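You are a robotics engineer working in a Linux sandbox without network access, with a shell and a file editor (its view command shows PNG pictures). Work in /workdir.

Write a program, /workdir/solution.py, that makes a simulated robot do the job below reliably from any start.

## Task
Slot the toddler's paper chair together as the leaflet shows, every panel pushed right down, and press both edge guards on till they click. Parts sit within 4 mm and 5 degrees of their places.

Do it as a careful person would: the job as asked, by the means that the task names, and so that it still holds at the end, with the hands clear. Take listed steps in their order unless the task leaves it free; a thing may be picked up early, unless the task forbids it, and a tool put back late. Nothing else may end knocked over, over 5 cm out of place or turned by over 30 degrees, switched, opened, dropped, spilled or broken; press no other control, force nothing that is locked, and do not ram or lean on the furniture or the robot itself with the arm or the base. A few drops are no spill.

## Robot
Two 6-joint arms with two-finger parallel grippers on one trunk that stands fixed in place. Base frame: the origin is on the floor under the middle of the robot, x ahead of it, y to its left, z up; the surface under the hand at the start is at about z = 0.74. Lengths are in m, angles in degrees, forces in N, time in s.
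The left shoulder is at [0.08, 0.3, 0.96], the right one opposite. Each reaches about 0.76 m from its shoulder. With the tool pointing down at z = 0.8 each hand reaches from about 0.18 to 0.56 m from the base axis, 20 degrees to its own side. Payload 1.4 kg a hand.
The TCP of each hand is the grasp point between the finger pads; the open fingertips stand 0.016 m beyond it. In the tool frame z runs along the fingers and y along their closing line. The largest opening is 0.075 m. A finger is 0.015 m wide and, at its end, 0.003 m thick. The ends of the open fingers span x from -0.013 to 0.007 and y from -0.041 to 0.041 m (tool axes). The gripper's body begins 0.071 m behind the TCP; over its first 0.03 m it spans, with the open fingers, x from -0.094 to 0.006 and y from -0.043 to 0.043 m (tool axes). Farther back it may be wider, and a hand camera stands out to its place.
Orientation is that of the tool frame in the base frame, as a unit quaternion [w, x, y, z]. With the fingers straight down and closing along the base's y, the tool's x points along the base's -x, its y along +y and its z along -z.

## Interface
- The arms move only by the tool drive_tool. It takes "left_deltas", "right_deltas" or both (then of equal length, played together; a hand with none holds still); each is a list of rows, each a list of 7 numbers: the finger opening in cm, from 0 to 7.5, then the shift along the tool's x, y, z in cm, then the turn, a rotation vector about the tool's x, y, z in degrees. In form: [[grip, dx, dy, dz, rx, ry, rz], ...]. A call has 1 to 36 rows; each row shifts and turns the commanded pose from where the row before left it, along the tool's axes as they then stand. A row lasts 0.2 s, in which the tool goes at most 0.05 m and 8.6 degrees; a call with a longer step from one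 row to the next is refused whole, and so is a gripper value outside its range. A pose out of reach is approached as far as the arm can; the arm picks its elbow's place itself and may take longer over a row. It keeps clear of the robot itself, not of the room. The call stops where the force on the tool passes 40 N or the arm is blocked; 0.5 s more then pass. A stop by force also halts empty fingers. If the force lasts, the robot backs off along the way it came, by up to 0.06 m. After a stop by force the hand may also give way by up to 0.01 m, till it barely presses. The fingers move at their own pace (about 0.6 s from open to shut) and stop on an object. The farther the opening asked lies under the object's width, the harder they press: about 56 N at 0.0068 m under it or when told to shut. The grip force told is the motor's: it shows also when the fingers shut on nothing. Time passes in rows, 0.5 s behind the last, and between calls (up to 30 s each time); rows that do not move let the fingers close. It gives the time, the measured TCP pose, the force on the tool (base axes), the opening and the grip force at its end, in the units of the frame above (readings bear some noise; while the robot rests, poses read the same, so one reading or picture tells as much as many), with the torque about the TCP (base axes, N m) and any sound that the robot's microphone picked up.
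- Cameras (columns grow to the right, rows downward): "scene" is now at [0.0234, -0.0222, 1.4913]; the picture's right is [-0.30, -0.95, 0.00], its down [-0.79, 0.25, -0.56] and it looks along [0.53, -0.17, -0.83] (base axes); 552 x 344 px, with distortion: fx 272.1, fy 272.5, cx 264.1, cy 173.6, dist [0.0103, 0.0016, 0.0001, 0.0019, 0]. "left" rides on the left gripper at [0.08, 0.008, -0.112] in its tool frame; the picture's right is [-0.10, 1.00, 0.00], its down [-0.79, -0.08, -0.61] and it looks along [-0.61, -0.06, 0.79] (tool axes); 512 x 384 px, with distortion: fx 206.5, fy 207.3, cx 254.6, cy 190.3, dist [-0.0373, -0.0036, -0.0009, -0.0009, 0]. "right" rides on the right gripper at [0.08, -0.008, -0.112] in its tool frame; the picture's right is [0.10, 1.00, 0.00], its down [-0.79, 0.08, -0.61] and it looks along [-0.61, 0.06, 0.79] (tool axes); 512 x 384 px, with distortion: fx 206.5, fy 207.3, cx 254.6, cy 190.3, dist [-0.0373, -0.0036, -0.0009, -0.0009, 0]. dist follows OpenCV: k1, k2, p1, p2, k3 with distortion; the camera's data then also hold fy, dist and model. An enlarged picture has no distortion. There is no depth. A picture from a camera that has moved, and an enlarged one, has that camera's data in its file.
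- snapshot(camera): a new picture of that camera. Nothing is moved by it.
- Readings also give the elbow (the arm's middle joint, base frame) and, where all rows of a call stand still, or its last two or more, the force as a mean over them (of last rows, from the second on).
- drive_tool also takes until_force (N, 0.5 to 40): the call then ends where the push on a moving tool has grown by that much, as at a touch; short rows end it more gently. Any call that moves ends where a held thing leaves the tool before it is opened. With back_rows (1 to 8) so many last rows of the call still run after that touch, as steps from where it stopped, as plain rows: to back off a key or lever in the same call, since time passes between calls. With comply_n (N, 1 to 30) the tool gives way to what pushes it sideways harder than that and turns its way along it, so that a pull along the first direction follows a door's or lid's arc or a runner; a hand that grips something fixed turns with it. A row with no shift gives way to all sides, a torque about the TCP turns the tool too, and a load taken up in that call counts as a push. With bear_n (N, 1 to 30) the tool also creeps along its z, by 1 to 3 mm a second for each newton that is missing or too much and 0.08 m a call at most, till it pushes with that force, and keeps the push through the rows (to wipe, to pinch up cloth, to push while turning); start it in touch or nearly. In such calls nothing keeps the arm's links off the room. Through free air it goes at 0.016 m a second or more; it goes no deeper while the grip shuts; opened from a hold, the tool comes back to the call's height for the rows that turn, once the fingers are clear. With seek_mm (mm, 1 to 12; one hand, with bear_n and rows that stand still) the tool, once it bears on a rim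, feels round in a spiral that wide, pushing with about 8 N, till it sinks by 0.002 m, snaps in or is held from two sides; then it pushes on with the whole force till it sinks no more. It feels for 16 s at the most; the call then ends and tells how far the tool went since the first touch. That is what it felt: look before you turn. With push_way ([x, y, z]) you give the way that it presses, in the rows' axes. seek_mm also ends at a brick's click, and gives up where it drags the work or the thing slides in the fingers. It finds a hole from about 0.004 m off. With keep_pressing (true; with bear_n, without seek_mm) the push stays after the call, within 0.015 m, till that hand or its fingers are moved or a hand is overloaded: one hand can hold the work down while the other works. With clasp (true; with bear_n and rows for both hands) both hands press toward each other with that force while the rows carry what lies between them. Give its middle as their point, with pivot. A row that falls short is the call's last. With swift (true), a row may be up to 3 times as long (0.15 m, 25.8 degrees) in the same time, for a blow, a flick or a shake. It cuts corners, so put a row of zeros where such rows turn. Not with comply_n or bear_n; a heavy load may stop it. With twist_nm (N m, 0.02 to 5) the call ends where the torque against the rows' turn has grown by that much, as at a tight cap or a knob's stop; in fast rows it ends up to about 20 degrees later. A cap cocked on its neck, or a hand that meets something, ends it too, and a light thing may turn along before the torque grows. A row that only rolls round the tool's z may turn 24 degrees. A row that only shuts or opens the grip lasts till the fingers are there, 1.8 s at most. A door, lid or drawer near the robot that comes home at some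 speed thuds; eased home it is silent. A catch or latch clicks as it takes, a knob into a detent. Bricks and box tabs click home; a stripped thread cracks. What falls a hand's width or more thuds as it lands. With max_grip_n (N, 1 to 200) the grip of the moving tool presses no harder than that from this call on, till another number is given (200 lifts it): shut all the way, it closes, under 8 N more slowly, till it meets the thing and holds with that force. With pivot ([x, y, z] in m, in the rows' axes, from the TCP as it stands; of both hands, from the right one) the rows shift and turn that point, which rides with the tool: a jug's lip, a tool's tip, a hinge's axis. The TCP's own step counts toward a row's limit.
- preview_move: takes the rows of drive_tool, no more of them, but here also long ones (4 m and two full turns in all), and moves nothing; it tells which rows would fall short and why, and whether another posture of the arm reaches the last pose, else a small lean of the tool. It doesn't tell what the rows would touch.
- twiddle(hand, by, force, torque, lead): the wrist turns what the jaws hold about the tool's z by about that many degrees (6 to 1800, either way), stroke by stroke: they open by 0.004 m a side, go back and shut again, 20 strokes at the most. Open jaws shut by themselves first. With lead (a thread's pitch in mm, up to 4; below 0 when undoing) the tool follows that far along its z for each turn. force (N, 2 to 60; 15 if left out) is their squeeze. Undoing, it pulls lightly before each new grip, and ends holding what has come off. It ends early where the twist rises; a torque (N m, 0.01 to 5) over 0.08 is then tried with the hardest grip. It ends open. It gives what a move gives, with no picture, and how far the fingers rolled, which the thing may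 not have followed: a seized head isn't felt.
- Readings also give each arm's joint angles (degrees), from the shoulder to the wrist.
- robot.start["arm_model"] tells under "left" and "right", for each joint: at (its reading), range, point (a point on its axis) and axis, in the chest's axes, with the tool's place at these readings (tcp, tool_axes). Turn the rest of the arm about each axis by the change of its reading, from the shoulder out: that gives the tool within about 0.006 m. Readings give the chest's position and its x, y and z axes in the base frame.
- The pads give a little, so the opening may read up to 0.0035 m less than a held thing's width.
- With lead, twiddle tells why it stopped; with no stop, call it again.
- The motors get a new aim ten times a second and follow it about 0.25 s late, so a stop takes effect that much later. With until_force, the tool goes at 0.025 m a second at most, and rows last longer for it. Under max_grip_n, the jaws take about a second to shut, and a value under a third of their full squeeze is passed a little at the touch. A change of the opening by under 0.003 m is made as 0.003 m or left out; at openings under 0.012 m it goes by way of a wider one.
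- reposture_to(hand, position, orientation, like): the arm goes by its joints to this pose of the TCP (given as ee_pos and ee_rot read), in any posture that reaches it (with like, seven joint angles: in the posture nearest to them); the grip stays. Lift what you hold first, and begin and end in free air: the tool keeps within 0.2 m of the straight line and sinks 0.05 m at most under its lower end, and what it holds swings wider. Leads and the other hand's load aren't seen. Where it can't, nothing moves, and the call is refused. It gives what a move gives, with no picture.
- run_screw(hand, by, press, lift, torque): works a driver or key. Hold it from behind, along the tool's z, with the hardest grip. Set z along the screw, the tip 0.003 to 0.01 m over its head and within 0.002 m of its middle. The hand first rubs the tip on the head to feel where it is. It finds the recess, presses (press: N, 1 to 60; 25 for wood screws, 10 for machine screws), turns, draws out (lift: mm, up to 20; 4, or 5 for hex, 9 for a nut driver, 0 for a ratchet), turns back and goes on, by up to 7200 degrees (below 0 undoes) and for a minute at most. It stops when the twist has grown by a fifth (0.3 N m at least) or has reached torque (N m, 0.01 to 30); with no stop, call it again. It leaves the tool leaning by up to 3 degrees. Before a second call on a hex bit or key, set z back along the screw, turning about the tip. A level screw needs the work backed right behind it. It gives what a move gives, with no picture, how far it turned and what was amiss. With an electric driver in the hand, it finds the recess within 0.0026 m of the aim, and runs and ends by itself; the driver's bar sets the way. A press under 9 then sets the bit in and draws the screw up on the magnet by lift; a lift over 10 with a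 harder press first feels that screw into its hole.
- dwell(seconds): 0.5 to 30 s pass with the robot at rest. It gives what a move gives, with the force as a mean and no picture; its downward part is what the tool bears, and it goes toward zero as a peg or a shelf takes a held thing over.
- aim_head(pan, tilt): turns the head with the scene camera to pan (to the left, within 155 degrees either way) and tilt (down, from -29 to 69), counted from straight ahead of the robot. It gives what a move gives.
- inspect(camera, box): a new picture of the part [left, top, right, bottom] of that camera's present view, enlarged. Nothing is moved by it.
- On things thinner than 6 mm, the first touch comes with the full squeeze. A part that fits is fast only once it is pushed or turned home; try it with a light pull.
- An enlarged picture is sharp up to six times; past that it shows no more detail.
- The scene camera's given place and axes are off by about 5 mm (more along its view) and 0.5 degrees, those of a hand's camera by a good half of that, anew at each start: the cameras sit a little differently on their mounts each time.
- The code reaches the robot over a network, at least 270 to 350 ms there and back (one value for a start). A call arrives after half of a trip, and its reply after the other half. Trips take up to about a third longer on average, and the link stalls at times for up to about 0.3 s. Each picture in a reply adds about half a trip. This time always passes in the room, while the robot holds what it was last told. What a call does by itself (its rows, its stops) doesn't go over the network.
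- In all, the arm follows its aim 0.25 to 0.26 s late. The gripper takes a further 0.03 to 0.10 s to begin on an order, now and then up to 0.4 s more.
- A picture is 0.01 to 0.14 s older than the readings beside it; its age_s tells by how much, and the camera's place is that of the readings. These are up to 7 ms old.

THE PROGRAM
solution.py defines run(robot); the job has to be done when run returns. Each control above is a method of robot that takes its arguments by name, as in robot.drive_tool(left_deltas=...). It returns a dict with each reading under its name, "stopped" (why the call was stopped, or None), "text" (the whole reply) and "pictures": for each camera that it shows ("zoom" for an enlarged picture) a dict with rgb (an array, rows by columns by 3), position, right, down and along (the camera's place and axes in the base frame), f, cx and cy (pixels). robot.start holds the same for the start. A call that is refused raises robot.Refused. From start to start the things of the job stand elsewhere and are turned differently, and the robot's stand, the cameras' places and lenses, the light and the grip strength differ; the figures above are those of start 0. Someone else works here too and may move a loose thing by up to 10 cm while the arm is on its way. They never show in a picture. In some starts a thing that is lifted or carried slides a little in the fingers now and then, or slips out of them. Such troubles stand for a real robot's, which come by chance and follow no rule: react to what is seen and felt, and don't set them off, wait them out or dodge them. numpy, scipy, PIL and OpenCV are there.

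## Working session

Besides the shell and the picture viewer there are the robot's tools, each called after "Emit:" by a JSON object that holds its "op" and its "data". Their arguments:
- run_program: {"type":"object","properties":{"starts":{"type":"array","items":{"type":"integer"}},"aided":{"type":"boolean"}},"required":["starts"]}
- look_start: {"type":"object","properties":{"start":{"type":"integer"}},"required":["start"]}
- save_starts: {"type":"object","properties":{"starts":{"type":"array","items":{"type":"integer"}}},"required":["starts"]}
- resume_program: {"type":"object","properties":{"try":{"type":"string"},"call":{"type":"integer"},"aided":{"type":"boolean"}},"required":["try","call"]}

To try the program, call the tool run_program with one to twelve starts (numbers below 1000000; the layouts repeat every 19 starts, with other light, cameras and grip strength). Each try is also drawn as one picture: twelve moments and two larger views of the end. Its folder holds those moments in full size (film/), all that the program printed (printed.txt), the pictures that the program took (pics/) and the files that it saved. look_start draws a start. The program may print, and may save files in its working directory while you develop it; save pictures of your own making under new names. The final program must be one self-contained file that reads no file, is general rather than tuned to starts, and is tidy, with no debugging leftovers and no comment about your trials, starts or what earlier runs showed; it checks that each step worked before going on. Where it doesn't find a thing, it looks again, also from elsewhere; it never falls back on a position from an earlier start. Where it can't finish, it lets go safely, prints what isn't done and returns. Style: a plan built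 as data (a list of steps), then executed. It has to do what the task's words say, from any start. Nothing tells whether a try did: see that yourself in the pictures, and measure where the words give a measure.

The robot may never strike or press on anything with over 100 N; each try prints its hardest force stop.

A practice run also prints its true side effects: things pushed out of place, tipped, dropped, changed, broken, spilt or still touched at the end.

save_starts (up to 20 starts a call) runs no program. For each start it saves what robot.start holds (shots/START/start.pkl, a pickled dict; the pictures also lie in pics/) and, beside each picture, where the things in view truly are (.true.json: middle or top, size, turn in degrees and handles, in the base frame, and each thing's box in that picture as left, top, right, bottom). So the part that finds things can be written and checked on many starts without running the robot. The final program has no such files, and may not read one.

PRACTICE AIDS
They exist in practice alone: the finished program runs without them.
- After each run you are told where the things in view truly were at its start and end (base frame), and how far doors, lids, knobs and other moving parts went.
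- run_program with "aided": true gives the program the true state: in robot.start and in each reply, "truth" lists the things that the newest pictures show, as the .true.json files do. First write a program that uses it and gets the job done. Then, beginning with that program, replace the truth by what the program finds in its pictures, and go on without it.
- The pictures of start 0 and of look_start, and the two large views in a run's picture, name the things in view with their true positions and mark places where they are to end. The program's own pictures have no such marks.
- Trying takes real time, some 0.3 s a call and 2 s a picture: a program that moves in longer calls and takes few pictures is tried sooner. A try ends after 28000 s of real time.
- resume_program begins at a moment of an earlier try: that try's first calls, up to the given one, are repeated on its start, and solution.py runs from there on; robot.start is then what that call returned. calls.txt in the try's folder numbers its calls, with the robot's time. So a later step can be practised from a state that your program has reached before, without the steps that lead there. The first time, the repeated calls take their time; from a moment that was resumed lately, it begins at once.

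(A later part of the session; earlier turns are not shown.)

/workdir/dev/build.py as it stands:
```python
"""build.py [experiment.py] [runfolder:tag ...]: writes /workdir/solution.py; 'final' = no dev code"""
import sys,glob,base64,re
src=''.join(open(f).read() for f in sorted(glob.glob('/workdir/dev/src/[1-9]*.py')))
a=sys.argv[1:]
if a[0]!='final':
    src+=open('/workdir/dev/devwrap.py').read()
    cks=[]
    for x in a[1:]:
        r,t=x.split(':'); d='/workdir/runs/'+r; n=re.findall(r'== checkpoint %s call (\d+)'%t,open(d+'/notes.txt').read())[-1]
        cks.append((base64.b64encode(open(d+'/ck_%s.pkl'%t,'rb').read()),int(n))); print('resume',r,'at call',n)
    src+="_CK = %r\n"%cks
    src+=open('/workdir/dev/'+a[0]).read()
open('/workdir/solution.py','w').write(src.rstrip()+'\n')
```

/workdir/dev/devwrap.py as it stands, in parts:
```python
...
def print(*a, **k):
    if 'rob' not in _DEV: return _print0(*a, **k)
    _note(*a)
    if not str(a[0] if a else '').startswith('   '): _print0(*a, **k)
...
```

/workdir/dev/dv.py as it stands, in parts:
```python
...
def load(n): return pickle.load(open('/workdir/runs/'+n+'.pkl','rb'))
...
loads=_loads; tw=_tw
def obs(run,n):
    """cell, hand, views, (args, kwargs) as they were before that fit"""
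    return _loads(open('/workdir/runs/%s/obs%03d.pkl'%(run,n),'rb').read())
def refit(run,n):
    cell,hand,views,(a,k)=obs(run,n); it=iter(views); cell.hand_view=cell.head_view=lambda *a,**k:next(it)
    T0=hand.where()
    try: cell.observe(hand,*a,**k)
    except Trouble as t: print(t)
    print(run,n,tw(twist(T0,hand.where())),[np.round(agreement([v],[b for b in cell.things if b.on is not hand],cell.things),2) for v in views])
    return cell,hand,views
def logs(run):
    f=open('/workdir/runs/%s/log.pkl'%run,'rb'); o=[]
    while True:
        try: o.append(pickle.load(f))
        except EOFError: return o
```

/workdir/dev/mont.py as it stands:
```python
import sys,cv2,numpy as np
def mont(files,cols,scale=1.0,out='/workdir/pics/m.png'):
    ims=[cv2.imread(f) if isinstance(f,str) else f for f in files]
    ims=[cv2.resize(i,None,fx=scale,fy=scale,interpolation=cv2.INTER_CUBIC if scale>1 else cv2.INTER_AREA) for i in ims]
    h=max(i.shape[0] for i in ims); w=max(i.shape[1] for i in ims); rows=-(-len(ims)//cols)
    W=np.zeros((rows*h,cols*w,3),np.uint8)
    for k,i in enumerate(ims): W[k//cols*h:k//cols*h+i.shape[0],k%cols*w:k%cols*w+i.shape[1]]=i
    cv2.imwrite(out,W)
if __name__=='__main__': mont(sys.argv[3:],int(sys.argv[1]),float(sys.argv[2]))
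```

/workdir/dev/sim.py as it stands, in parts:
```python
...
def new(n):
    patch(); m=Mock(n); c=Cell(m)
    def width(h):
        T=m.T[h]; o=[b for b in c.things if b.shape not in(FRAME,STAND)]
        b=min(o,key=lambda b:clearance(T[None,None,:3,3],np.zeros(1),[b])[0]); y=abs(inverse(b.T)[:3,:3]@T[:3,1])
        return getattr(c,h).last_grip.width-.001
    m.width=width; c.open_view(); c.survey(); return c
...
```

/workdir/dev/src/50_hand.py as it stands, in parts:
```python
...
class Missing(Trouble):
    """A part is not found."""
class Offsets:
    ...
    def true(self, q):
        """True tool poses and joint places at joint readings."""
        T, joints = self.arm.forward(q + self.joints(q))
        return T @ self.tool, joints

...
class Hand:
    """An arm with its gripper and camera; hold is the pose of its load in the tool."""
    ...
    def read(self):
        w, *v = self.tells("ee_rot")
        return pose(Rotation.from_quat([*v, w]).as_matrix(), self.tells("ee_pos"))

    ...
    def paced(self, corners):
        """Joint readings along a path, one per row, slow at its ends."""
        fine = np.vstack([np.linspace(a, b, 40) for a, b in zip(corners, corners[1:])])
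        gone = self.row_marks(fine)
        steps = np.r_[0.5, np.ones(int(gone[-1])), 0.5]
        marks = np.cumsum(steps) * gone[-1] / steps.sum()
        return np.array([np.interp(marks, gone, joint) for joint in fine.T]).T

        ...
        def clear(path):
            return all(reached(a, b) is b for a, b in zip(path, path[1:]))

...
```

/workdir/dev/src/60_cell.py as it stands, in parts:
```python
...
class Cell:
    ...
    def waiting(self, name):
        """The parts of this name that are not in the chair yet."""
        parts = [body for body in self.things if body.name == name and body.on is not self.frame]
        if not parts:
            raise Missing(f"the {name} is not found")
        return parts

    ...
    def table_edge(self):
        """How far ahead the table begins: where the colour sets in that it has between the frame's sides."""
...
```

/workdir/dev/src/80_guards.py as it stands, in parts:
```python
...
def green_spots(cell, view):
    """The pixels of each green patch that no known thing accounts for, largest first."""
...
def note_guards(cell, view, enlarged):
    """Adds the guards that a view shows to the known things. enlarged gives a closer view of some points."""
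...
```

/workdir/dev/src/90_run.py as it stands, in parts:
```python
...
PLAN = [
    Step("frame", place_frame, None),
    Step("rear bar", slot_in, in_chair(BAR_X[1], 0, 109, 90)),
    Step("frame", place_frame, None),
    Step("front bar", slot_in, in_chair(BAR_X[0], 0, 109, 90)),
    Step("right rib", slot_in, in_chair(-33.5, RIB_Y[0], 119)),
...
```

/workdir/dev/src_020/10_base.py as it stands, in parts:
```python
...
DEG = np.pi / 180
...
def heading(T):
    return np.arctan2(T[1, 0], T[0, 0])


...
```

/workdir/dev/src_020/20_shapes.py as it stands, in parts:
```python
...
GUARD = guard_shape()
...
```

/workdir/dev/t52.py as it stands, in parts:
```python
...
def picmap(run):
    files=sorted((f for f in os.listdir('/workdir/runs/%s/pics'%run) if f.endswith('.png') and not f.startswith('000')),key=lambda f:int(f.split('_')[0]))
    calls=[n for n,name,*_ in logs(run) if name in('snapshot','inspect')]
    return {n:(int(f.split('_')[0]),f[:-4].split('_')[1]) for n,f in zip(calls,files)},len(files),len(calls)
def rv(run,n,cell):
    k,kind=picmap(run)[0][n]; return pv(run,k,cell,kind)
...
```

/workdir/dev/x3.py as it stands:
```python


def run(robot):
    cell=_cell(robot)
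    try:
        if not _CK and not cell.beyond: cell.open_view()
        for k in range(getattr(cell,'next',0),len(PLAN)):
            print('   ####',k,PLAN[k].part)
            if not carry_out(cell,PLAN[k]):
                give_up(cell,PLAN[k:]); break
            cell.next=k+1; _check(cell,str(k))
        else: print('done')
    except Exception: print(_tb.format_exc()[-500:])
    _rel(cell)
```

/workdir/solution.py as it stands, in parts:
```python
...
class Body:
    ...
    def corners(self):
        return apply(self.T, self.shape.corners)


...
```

```bash
cd /workdir/dev; cat > t76.py <<'E'
from sim import *
dv.find_guards=lambda c:c.waiting("guard"); dv._check=lambda *a:None; dv._rel=lambda c:None
dv._cell=lambda r:new(n); dv._layout=lambda r:n%19; dv.PLAN[-1]=dv.PLAN[-1]._replace(do=lambda *a:None)
r0=Hand.route; out=[]
def route(h,a,b,*k):
    t0=time.process_time(); p=r0(h,a,b,*k)
    if h.load:
        x=(h.offsets.true(h.paced(p))[0]@h.hold[:,3])[:,0]-h.cell.edge
        out.append('%s%s %d/%d/%d%s%s'%(h.load.name[:3],'!' if k else '',x[0]*1e3,x.min()*1e3,x[-1]*1e3,'c%d'%len(p) if len(p)>2 else '',' t%d'%(time.process_time()-t0) if time.process_time()-t0>3 else ''))
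    return p
Hand.route=route
def pr(*a,**k):
    s=' '.join(map(str,a))
    if not s.startswith('   '): out.append(s[-300:])
    elif 'aside' in s: out.append(s.strip())
    elif 'meeting' in s: out.append('M'+s[11:42].split('first')[0])
dv.print=pr
exec(open('x3.py').read(),dv.__dict__)
for n in map(int,sys.argv[1:]):
    out.clear(); dv.run(None); print(n,'; '.join(dict.fromkeys(out)))
E
(timeout 570 python3 -u t76.py 9 13 10 > /tmp/a.txt 2>&1 &); timeout 570 python3 -u t76.py 1 14 5 > /tmp/b.txt 2>&1; sleep 5; cat /tmp/a.txt /tmp/b.txt
```

```text
9 rea 209/71/83c8 t3; fro 184/8/8c5; rig 229/80/80c4; mid 222/82/83c6; lef 223/71/86c5; cha 233/8/8c7; cha 222/58/58c9; cha 212/108/108c5; cha 204/142/158c10 t4; Mleft 0 -30 [ 0.42 -0.06  0.97] ; gre 187/85/85c6; gre 94/94/200c5; Mleft 0 -60 [0.42 0.06 0.97] fir; yel 200/85/85c7; yel 91/91/222c8; red 184/85/85c5; red 96/96/244c5; gua 61/7/7c7; gua 18/18/242c4; gua 75/14/14c5; gua 17/17/254c4; done
13 rea 227/75/145c10 t4; fro 194/-4/-4c5; rig 245/63/65c6; mid 249/70/70c6; lef 251/69/75c7; cha 207/-4/-4c8 t3; cha 197/45/45c5; cha 194/95/95c5 t4; cha 166/129/145c8 t4; Mleft 0 -30 [0.38 0.12 1.  ] fir; gre 232/87/87c8; gre 95/95/187c5; Mleft 0 -30 [0.38 0.12 1.06] fir; yel 228/87/87c8; yel 98/98/209c4; Mleft 0 -75 [0.38 0.   1.  ] fir; red 225/76/87c8 t3; red 99/99/230c5; gua 74/-3/-3c8; gua 11/11/224c4; gua 119/119/245c5; done
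1 rea 213/75/91c11; fro 189/2/2c4; rig 234/75/75c6; mid 231/60/77c8; lef 248/78/78c10; cha 199/2/2c7; cha 213/52/52c8; cha 218/102/102c6; cha 220/96/152c8 t3; Mleft 0 -30 [ 0.42 -0.06  0.97] ; gre 217/77/77c8; gre 87/87/194c3; Mleft 0 -60 [0.42 0.06 0.97] fir; yel 202/77/77c4; yel 90/90/216c5; red 204/74/77c8; red 90/90/238c4; gua 90/6/6c5; gua 24/24/239c6; gua 87/7/7c5; gua 21/21/244c3; done
14 rea 201/174/174c8; fro 181/25/25c6; rig 232/89/103c8; mid 240/100/100c6; lef 246/96/96c8; cha 226/25/25c6; cha 200/75/75c7; cha 202/125/125c5; cha 204/111/174c8 t3; Mleft 0 -30 [0.38 0.   1.  ] fir; gre 227/87/87c6; gre 99/99/216c5; Mleft 0 -45 [0.38 0.06 1.  ] fir; yel 218/87/87c5; yel 103/103/238c5; red 231/87/87c6; red 95/95/260c5; gua 68/33/33c8; gua 48/48/271c3; gua 72/27/27c5; gua 41/41/258c5; done
5 rea 190/139/185c8; fro 199/35/35c7; rig 234/113/113c7; mid 256/110/110c6; lef 259/107/107c8; cha 196/35/35c8; cha 201/85/85c6; cha 206/131/135c5; cha 195/164/185c11; Mleft 0 -45 [0.38 0.06 1.  ] fir; gre 238/97/97c7; gre 110/110/227c3; yel 216/97/97c6; yel 112/112/249c4; red 243/86/97c6; red 109/109/271c5; gua 85/44/44c5; gua 60/60/281c5; gua 84/37/37c6; gua 52/52/269c4; done
```

```bash
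cd /workdir/dev; cat t52.py | head -30; grep -n "guard" ../runs/020_start29/notes.txt | head -8; awk '/#### 13/,0' ../runs/020_start29/notes.txt | head -12 | cut -c1-120;  awk '/#### 13/,0' ../runs/020_start73/notes.txt | head -22 | cut -c1-120
```

```text
"""real pictures of fallen parts"""
from t34 import *
@functools.cache
def picmap(run):
    files=sorted((f for f in os.listdir('/workdir/runs/%s/pics'%run) if f.endswith('.png') and not f.startswith('000')),key=lambda f:int(f.split('_')[0]))
    calls=[n for n,name,*_ in logs(run) if name in('snapshot','inspect')]
    return {n:(int(f.split('_')[0]),f[:-4].split('_')[1]) for n,f in zip(calls,files)},len(files),len(calls)
def rv(run,n,cell):
    k,kind=picmap(run)[0][n]; return pv(run,k,cell,kind)
REAL=[('018_start97',423,427,'green slat'),('018_start97',445,456,'green slat'),('018_start97',452,456,'green slat'),('018_start97',478,483,'green slat'),('018_start99',65,69,'rear bar'),('018_start99',103,107,'rear bar'),('018_start99',136,140,'rear bar'),('018_start99',262,266,'rear bar'),('018_start99',513,530,'yellow slat'),('018_start99',649,None,'rear bar'),
 ('018_start101',123,273,'right rib'),('018_start101',162,273,'right rib'),('018_start101',504,532,'right rib'),('018_start103',70,74,'front bar'),('018_start103',462,466,'red slat')]
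if __name__=='__main__':
    ims=[]
    for r,n in (('018_start97',452),('018_start97',478),('018_start99',65),('018_start99',262),('018_start101',123),('018_start103',462)):
        m=picmap(r); print(m[1:],m[0][n]); ims.append(cv2.imread('/workdir/runs/%s/pics/%03d_%s.png'%(r,*m[0][n])))
    mont(ims,2)
325:   #### 13 guard
327:   guard 0.91 [0.239 0.283 0.746] 168 [ 0. -1.  0.]
329:   guard 0.89 [0.266 0.243 0.758] 172 [0. 0. 1.]
336:   guard 0.91 [0.239 0.283 0.746] 168 [ 0. -1.  0.]
338:   guard 0.85 [ 0.292 -0.036  0.908] -134 [0. 0. 1.]
371:   #### 14 guard
373:   guard 0.91 [0.239 0.283 0.746] 167 [ 0. -1.  0.]
379:guard: the right hand does not come to rest in its place
   #### 13 guard
   fits [0.73 0.78 0.91 0.48]
   guard 0.91 [0.239 0.283 0.746] 168 [ 0. -1.  0.]
   fits [0.89 0.75 0.63 0.55]
   guard 0.89 [0.266 0.243 0.758] 172 [0. 0. 1.]
   move left 0.013 [ 0.34 -0.   -0.94] [-0.115  0.03   0.168] -140 [-0.  0.  1.]
obs 664 l hand -2.1 2.8 -8.2 -0.6 -0.9 -0.2 | hold  | all 0.81/340 0.77/264 part 0.94/52 0.80/41 | fr -0.5 -0.7
obs 670 l hand 1.1 0.6 -1.1 -0.1 0.1 -0.1 | hold  | all 0.82/285 0.80/247 part 0.94/52 0.85/40 | fr -0.1 -0.0
obs 681 l hand -2.0 -2.0 -9.3 -0.3 -0.3 -0.0 | hold 0.2 0.8 0.6 0.2 0.0 -0.0 | all 0.84/605 0.82/504 part 0.57/40 0.77/3
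obs 686 l hand -0.4 1.0 0.0 -0.3 -0.0 -0.0 | hold 0.2 0.2 0.2 0.1 0.0 -0.0 | all 0.86/563 0.81/484 part 0.65/40 0.83/35 
   fits [0.74 0.79 0.91 0.5 ]
   guard 0.91 [0.239 0.283 0.746] 168 [ 0. -1.  0.]
   #### 13 guard
   fits [0.72 0.78 0.91 0.48]
   guard 0.91 [0.368 0.392 0.756] -165 [ 0. -1.  0.]
   fits [0.73 0.8  0.92 0.51]
   guard 0.92 [0.416 0.431 0.756] 180 [ 0. -1.  0.]
   move left 0.036 [ 0.    0.98 -0.17] [-0.06  -0.09   0.168] -120 [-0.  0.  1.]
obs 670 l hand 0.2 3.0 -2.8 -0.2 -0.4 0.2 | hold  | all 0.89/491 0.91/187 part 0.84/110 0.88/16 | fr -0.7 -0.1
obs 675 l hand 0.7 0.4 -0.4 0.0 -0.0 0.0 | hold  | all 0.87/445 0.94/157 part 0.83/110 0.00/0 | fr -0.1 -0.0
obs 682 l hand 5.1 6.2 -2.8 0.0 -0.1 0.4 | hold 0.1 -0.1 0.1 -0.1 0.1 -0.0 | all 0.83/136 0.91/366 part 0.70/40 0.00/2 |
obs 686 l hand -0.9 0.5 0.8 0.0 -0.1 0.2 | hold 0.1 -0.2 -0.3 -0.1 0.1 -0.2 | all 0.65/69 0.91/297 part 0.00/0 0.82/11 |
   fits [0.73 0.8  0.92 0.51]
   guard 0.92 [0.416 0.431 0.756] -180 [ 0. -1.  0.]
   fits [0.9  0.79 0.67 0.6 ]
   guard 0.9 [0.349 0.003 0.908] 61 [0. 0. 1.]
   move right 0.013 [ 0.87  0.   -0.5 ] [ 0.131 -0.12   0.341] 0 [0. 0. 1.]
obs 699 r hand -0.3 0.4 -0.2 0.2 0.4 -0.3 | hold  | all 0.69/1025 0.87/390 part 0.85/79 1.00/3 | fr 0.2 -0.1 
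obs 705 r hand 0.4 0.4 -0.2 -0.1 0.1 -0.0 | hold  | all 0.59/961 0.87/398 part 0.85/61 0.00/0 | fr 0.1 -0.1 
   watch left [ 17. 264. 141.] [  9.  13.  64.  44.  33. -94.] 6.7 20
obs 718 r hand -0.5 -0.2 3.2 -0.6 1.2 -0.2 | hold 1.5 -2.2 -1.9 -1.1 -1.8 -0.0 | all 0.76/146 0.76/143 part 0.78/50 0.00
obs 721 l hand 1.5 -1.3 -1.7 0.1 0.3 -0.2 | hold  | all 0.72/473 0.75/148 part 0.33/49 0.00/0 | fr -0.1 0.1 
   guesses [0.92]
   measured 0.92 ['0.93/28', '0.91/33', '0.00/0']
```

```bash
cd /workdir/dev; grep -n "def pv" -A8 t34.py; cat > t77.py <<'E'
from t52 import *
import dv
dv.print=lambda *a:None
def truth(run,n):
    for m,name,k,r,cmd in logs(run):
        if m>=n and r.get('truth'): return [(t['centre'],t['yaw'],t['tilt']) for t in r['truth'] if 'guard' in t['name']]
def test(cell,view,close,tag):
    keep=cell.things; cell.things=[b for b in keep if b.on or b.shape is not GUARD]; t0=time.process_time()
    note_guards(cell,view,lambda p:close)
    print(tag,len(green_spots(cell,view)),[(b.T[:3,3].round(3).tolist(),round(heading(b.T)/DEG),b.T[2,:3].round().tolist()) for b in cell.things if b.shape is GUARD and not b.on],round(time.process_time()-t0,1)); cell.things=keep
for run,ns in (('020_start29',(664,670)),('020_start73',(670,699,721)),('020_start47',(1016,986,990))):
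    for n in ns:
        cell,hand,views=refit(run,n); print('  truth',truth(run,n))
        for i,v in enumerate(views): test(cell,v,v,'  view%d'%i)
run='020_start29'; cell=obs(run,664)[0]
for n in range(655,663):
    if n in picmap(run)[0]: v=rv(run,n,cell); test(cell,v,v,'head %d f%d'%(n,v.f))
E
python3 t77.py 2>&1 | cut -c1-200
```

```text
3:def pv(run,n,cell,kind):
4-    p=json.load(open('/workdir/runs/%s/pics/%03d_%s.json'%(run,n,kind))); p['rgb']=cv2.imread('/workdir/runs/%s/pics/%03d_%s.png'%(run,n,kind))[...,::-1].copy()
5-    return View(p,camera_pose(p)@cell.head_fix)
6-def upgrade(cell):
7-    cell.lost=getattr(cell,'lost',[])
8-    for h in cell.hands: h.last_grip=getattr(h,'last_grip',None); h.watching=getattr(h,'watching',None)
9-if __name__=='__main__':
10-    run='017_start91'; cell=loads(open('/workdir/runs/%s/ck_9.pkl'%run,'rb').read()); upgrade(cell)
11-    g=[b for b in cell.things if b.name=='green slat'][0]; cell.things.remove(g); g.T=raised(g.T,.1); g.on=None
  truth [([0.233, 0.282, 0.755], 169.0, 90), ([0.262, 0.247, 0.757], -98.0, 0)]
  view0 0 [([0.236, 0.279, 0.756], 166, [0.0, -1.0, 0.0]), ([0.265, 0.243, 0.758], 171, [0.0, 0.0, 1.0])] 1.0
  view1 0 [([0.237, 0.279, 0.756], 167, [0.0, -1.0, 0.0]), ([0.266, 0.243, 0.758], 172, [0.0, 0.0, 1.0])] 1.7
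  view2 0 [([0.237, 0.279, 0.756], 167, [0.0, -1.0, 0.0]), ([0.266, 0.243, 0.758], 172, [0.0, 0.0, 1.0])] 1.1
  truth [([0.233, 0.282, 0.755], 169.0, 90), ([0.262, 0.247, 0.757], -98.0, 0)]
  view0 0 [([0.236, 0.279, 0.756], 169, [0.0, -1.0, 0.0]), ([0.265, 0.243, 0.758], 171, [0.0, 0.0, 1.0])] 1.2
  view1 0 [([0.237, 0.279, 0.756], 168, [0.0, -1.0, 0.0]), ([0.266, 0.243, 0.758], 171, [0.0, 0.0, 1.0])] 1.7
  view2 0 [([0.237, 0.279, 0.756], 168, [0.0, -1.0, 0.0]), ([0.266, 0.243, 0.758], 171, [0.0, 0.0, 1.0])] 1.2
  truth [([0.415, 0.432, 0.755], 62.0, 90), ([0.368, 0.393, 0.755], -176.0, 90)]
  view0 0 [([0.416, 0.431, 0.756], 180, [0.0, -1.0, 0.0]), ([0.368, 0.392, 0.756], -167, [0.0, -1.0, 0.0])] 1.1
  view1 0 [([0.417, 0.43, 0.756], 180, [0.0, -1.0, 0.0]), ([0.368, 0.391, 0.756], -165, [0.0, -1.0, 0.0])] 1.6
  view2 2 [] 0.9
  truth [([0.415, 0.432, 0.755], 79.0, 90), ([0.349, 0.005, 0.909], 151.0, 0)]
  view0 0 [] 0.0
  view1 0 [] 0.0
  view2 0 [] 0.0
  truth [([0.415, 0.432, 0.755], 79.0, 90), ([0.527, -0.016, 1.135], 92.0, 0)]
  view0 0 [] 0.0
  view1 1 [] 0.1
  view2 1 [] 0.0
  truth [([0.405, 0.236, 0.757], -88.0, 0), ([0.394, 0.185, 0.755], -140.0, 90)]
  view0 0 [] 0.0
  view1 0 [] 0.0
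  view2 0 [([0.397, 0.188, 0.756], 121, [0.0, 1.0, 0.0]), ([0.409, 0.241, 0.758], -178, [0.0, 0.0, 1.0])] 0.4
  truth [([0.405, 0.236, 0.757], -88.0, 0), ([0.394, 0.185, 0.755], -63.0, 90)]
  view0 0 [([0.388, 0.185, 0.756], 122, [0.0, 1.0, 0.0]), ([0.399, 0.237, 0.758], 179, [0.0, 0.0, 1.0])] 1.0
  view1 0 [([0.397, 0.188, 0.756], 122, [0.0, 1.0, 0.0]), ([0.408, 0.241, 0.758], -176, [0.0, 0.0, 1.0])] 1.1
  truth [([0.405, 0.236, 0.757], -88.0, 0), ([0.394, 0.185, 0.755], -63.0, 90)]
  view0 0 [([0.388, 0.185, 0.756], 121, [0.0, 1.0, 0.0]), ([0.399, 0.237, 0.758], 180, [0.0, 0.0, 1.0])] 1.4
  view1 0 [([0.396, 0.188, 0.756], 123, [0.0, 1.0, 0.0]), ([0.408, 0.241, 0.758], -176, [0.0, 0.0, 1.0])] 1.1
head 655 f478 0 [] 0.0
head 656 f534 0 [([0.265, 0.243, 0.758], 174, [0.0, 0.0, 1.0])] 0.2
head 659 f764 0 [([0.237, 0.279, 0.756], 169, [0.0, -1.0, 0.0]), ([0.266, 0.244, 0.758], 172, [0.0, 0.0, 1.0])] 1.0
head 660 f1403 0 [([0.237, 0.279, 0.756], 168, [0.0, -1.0, 0.0]), ([0.266, 0.243, 0.758], 172, [0.0, 0.0, 1.0])] 1.4
head 662 f206 0 [([0.24, 0.268, 0.756], 167, [0.0, -1.0, 0.0]), ([0.267, 0.236, 0.758], 171, [0.0, 0.0, 1.0])] 1.1
```

```bash
cd /workdir; for r in runs/020_start*; do echo $r; grep -v "^obs\|^   \|^==\|^TRUE" $r/notes.txt | cut -c1-150 | uniq -c | head -24; done; grep -n "print(\"   \|tell(" dev/src/*.py | cut -c1-90
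```

```text
runs/020_start29
      1 call 55 drive_tool ['heard: thud']
      1 rear bar: the rear bar slipped out of the left hand
      1 channel: the channel slipped out of the right hand
      1 call 752 drive_tool ['heard: snap', 'stops so far: 1', 'stopped in row 10 (right hand): the arm was blocked; the commanded pose is now the measured on
      1 guard: the right hand does not come to rest in its place
      1 guard: the left arm cannot reach there
      1 guard: the left hand does not come to rest in its place
      1 call 853 drive_tool ['stops so far: 1', "stopped in row 2 (left hand): the force on the tool changed by as much as was asked; the commanded pose now l
      1 guard: the left hand met something on its way to the guard
      1 call 855 drive_tool ['stops so far: 1']
      1 call 876 drive_tool ['stops so far: 1', "stopped in row 2 (left hand): the force on the tool changed by as much as was asked; the commanded pose now l
      1 guard: the left hand met something on its way to the guard
      1 Not done: guard
      1 done
runs/020_start34
      1 right rib: the right rib is not seen right down in its slots
      1 call 230 drive_tool ['heard: thud']
      1 left rib: the left rib slipped out of the left hand
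      1 left rib: the frame is not where it was
      1 red slat: the red slat slipped out of the left hand
      1 call 667 drive_tool ['heard: thud']
      1 guard: the guard slipped out of the left hand
      1 call 773 drive_tool ['heard: snap']
      5 guard: the guard is not found
      1 Not done: guard
      1 done
runs/020_start47
      1 call 263 drive_tool ['heard: thud']
      1 channel: the channel slipped out of the right hand
      3 channel: the channel is not found
      1 channel: no way is found to get hold of the channel
      1 channel: the channel is not found
      1 Not done: channel
      1 call 723 drive_tool ['heard: thud']
      1 call 724 drive_tool ['heard: thud, thud']
      1 yellow slat: the yellow slat slipped out of the left hand
      4 yellow slat: the yellow slat is not found
      1 Not done: yellow slat
      1 red slat: the frame is not where it was
      4 red slat: the frame is not found
      1 Not done: red slat
runs/020_start73
      1 call 221 drive_tool ['heard: thud']
      1 channel: the channel slipped out of the right hand
      1 green slat: the green slat slipped out of the right hand
      1 call 755 drive_tool ['heard: snap', 'stops so far: 1', 'stopped in row 10 (right hand): the arm was blocked; the commanded pose is now the measured on
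      1 call 849 drive_tool ['heard: snap', 'stops so far: 1']
      1 done
dev/src/60_cell.py:156:        print("   guesses", np.round([share for share, _ in fits], 
dev/src/60_cell.py:159:        print("   measured", round(share, 2), ["%.2f/%d" % agreemen
dev/src/60_cell.py:175:            print("   found", body.name, round(fits[-1][0], 2))
dev/src/60_cell.py:222:            print("   channel", channel.T[:3, 3].round(3), "%.2f/%d
dev/src/60_cell.py:250:        print("   glimpsed", part.name, round(gain), probe and prob
dev/src/60_cell.py:260:            print("   fallen", part.name, round(gain), "%.2f/%d" % 
dev/src/65_grips.py:197:        print("   aside", (aside / MM).round())
dev/src/65_grips.py:267:                    print("   meeting", giver.side, roll, round(he
dev/src/70_panels.py:71:    print("   watch", hand.side, (aside[k] / MM).round(), (q[k] / 
dev/src/70_panels.py:94:        print("   lowered", round(height / MM), (twist(cell.frame.
dev/src/70_panels.py:163:        print("   seated", round(share, 2), (twist(cell.frame.T @
dev/src/70_panels.py:177:        print("   grip", hand.side, round(ease), round(grip.T[0, 
dev/src/75_slats.py:66:    print("   drawn", ((hand.where() - T)[:3, 3] / MM).round(1), ro
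dev/src/75_slats.py:76:        print("   over notches", (off * [1e3, 1e3, 1e3, 57, 57, 57]
dev/src/75_slats.py:117:            print("   edge grip", round(ease, 1))
dev/src/80_guards.py:85:    print("   fits", np.round([max(a[0], b[0]) for a, b in zip(fit
dev/src/80_guards.py:104:                print("   guard", round(merit, 2), T[:3, 3].round
dev/src/80_guards.py:230:            tell("on")
dev/src/80_guards.py:250:    def tell(*what):
dev/src/80_guards.py:251:        print("   press", *what, (twist(cell.frame.T @ place, gua
dev/src/80_guards.py:262:        tell(force)
dev/src/80_guards.py:288:        print("   move", hand.side, width, grip[:3, 2].round(2), 
dev/src/85_frame.py:55:    print("   frame", round(best[0], 1), best[1] is not None and (t
dev/src/85_frame.py:92:        print("   dragged", (twist(goal, cell.frame.T) * [1e3, 1e3,
dev/src/90_run.py:10:    print("   checked", step.part, round(share, 2), (twist(part.T, pr
```

```bash
cd /workdir; awk '/#### 14/,0' runs/020_start29/notes.txt | grep -v "fits\|found" | cut -c1-175 | head -40
```

```text
   #### 14 guard
   guard 0.91 [0.239 0.283 0.746] 167 [ 0. -1.  0.]
   move right 0.036 [-0.    0.87 -0.5 ] [-0.115  0.03   0.168] -100 [0. 0. 1.]
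obs 763 r hand 6.9 -0.8 9.4 -0.0 0.5 0.2 | hold  | all 0.78/288 0.00/0 part 0.71/68 0.00/0 | fr 0.0 0.0 -
obs 768 r hand 0.8 -1.4 0.5 0.1 0.1 0.0 | hold  | all 0.80/316 1.00/4 part 0.74/68 0.00/0 | fr 0.0 0.0 -
obs 775 r hand 0.3 0.2 0.5 -0.1 0.0 -0.1 | hold  | all 0.74/361 0.60/5 part 0.66/68 0.00/0 | fr 0.0 0.0 -
obs 780 r hand 1.0 0.1 1.3 -0.0 0.1 0.0 | hold  | all 0.75/372 0.64/14 part 0.72/68 0.00/0 | fr 0.0 -0.0 
guard: the right hand does not come to rest in its place
   guard 0.91 [0.239 0.283 0.746] 167 [ 0. -1.  0.]
   move left 0.036 [-0.    0.87 -0.5 ] [-0.115  0.03   0.168] -80 [0. 0. 1.]
obs 794 l hand 0.5 -13.5 4.8 1.0 0.5 -0.7 | hold  | all 0.86/318 0.80/92 part 0.72/68 0.00/0 | fr 0.0 -0.0 
obs 799 l hand -2.1 -0.1 1.4 0.0 -0.1 -0.1 | hold  | all 0.83/368 0.81/58 part 0.80/70 0.00/0 | fr 0.0 0.0 0
obs 803 l hand -1.2 -1.5 -0.1 0.2 -0.1 -0.2 | hold  | all 0.84/365 0.75/57 part 0.74/70 0.00/0 | fr 0.0 0.0 0
obs 807 l hand -1.3 -0.6 -0.1 0.1 -0.1 -0.1 | hold  | all 0.82/348 0.76/49 part 0.67/70 0.00/0 | fr 0.0 0.0 0
guard: the left arm cannot reach there
   guard 0.91 [0.239 0.283 0.746] 168 [ 0. -1.  0.]
   move left 0.036 [-0.    0.87 -0.5 ] [0.132 0.12  0.34 ] -180 [-0.  0.  1.]
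obs 819 l hand 1.8 0.6 0.5 -0.2 0.1 0.2 | hold  | all 0.84/363 0.80/90 part 0.73/66 0.00/0 | fr 0.0 -0.0 
obs 824 l hand 1.1 -0.4 -1.0 0.1 0.1 0.2 | hold  | all 0.81/344 0.77/88 part 0.72/68 0.00/0 | fr -0.0 0.0 
obs 828 l hand -0.9 0.0 0.4 -0.1 -0.1 -0.2 | hold  | all 0.82/359 0.75/71 part 0.73/70 0.00/0 | fr -0.0 0.0 
obs 832 l hand -0.6 -0.5 -0.1 0.1 0.0 -0.1 | hold  | all 0.83/350 0.79/52 part 0.69/70 0.00/0 | fr 0.0 0.0 -
guard: the left hand does not come to rest in its place
   guard 0.91 [0.239 0.283 0.746] 168 [ 0. -1.  0.]
   move left 0.036 [-0.    0.87 -0.5 ] [0.132 0.12  0.34 ] -180 [-0.  0.  1.]
obs 845 l hand 0.9 0.3 0.5 -0.1 0.0 0.1 | hold  | all 0.83/368 0.79/91 part 0.74/66 0.00/0 | fr -0.0 0.0 
obs 851 l hand 0.8 0.3 -0.5 0.0 0.1 0.2 | hold  | all 0.80/347 0.81/89 part 0.69/70 0.00/0 | fr 0.0 0.0 0
call 853 drive_tool ['stops so far: 1', "stopped in row 2 (left hand): the force on the tool changed by as much as was asked; the commanded pose now lies on the row's line, as
guard: the left hand met something on its way to the guard
call 855 drive_tool ['stops so far: 1']
   guard 0.91 [0.239 0.282 0.746] 168 [ 0. -1.  0.]
   move left 0.036 [-0.    0.87 -0.5 ] [0.132 0.12  0.34 ] -180 [-0.  0.  1.]
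obs 866 l hand -0.1 -0.2 0.4 -0.0 -0.0 -0.1 | hold  | all 0.81/365 0.79/90 part 0.67/66 0.00/0 | fr 0.0 0.0 -
obs 873 l hand 0.5 -0.0 -0.4 -0.0 0.1 -0.0 | hold  | all 0.81/344 0.81/93 part 0.71/68 0.00/0 | fr 0.0 0.0 -
call 876 drive_tool ['stops so far: 1', "stopped in row 2 (left hand): the force on the tool changed by as much as was asked; the commanded pose now lies on the row's line, as
guard: the left hand met something on its way to the guard
Not done: guard
TRUE in place 11 worst 1.7 ; off: [' guard [-131  349   15] -19 90']
== checkpoint 14 call 880 clock 1263.0 01:22:42
   #### 15 whole chair
done
```

```bash
cd /workdir/dev; cat > t78.py <<'E'
from dv import *
for f in sorted(glob.glob('/workdir/runs/0[12][6-90]_start*/ck_0.pkl')):
    try: c=loads(open(f,'rb').read())
    except Exception as e: continue
    n=int(f.split('start')[1].split('/')[0]); print(n%19,round(c.table_edge(),3),round(c.wide.f),round(c.frame.corners()[:,0].min(),3),end=' | ')
E
python3 t78.py; python3 build.py x3.py; cp -r src src_021; python3 -c "import ast;ast.parse(open('/workdir/solution.py').read())"
```

```text
8 0.188 288 0.263 | 16 0.17 244 0.254 | 0 0.188 293 0.239 | 9 0.192 229 0.252 | 5 0.28 252 0.28 | 10 0.19 292 0.248 | 13 0.28 224 0.281 | 15 0.232 211 0.262 | 6 0.232 262 0.273 | 8 0.19 285 0.265 | 2 0.192 222 0.251 | 4 0.188 274 0.279 | 11 0.232 235 0.271 | 12 0.19 231 0.264 | 17 0.184 243 0.253 | 18 0.24 210 0.269 | 10 0.192 234 0.248 | 15 0.236 252 0.246 | 9 0.19 216 0.23 | 16 0.17 267 0.257 | 
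```

```bash
cd /workdir; ls; wc -l solution.py
```

```text
dev
pics
runs
shots
solution.py
start0
2805 solution.py
```

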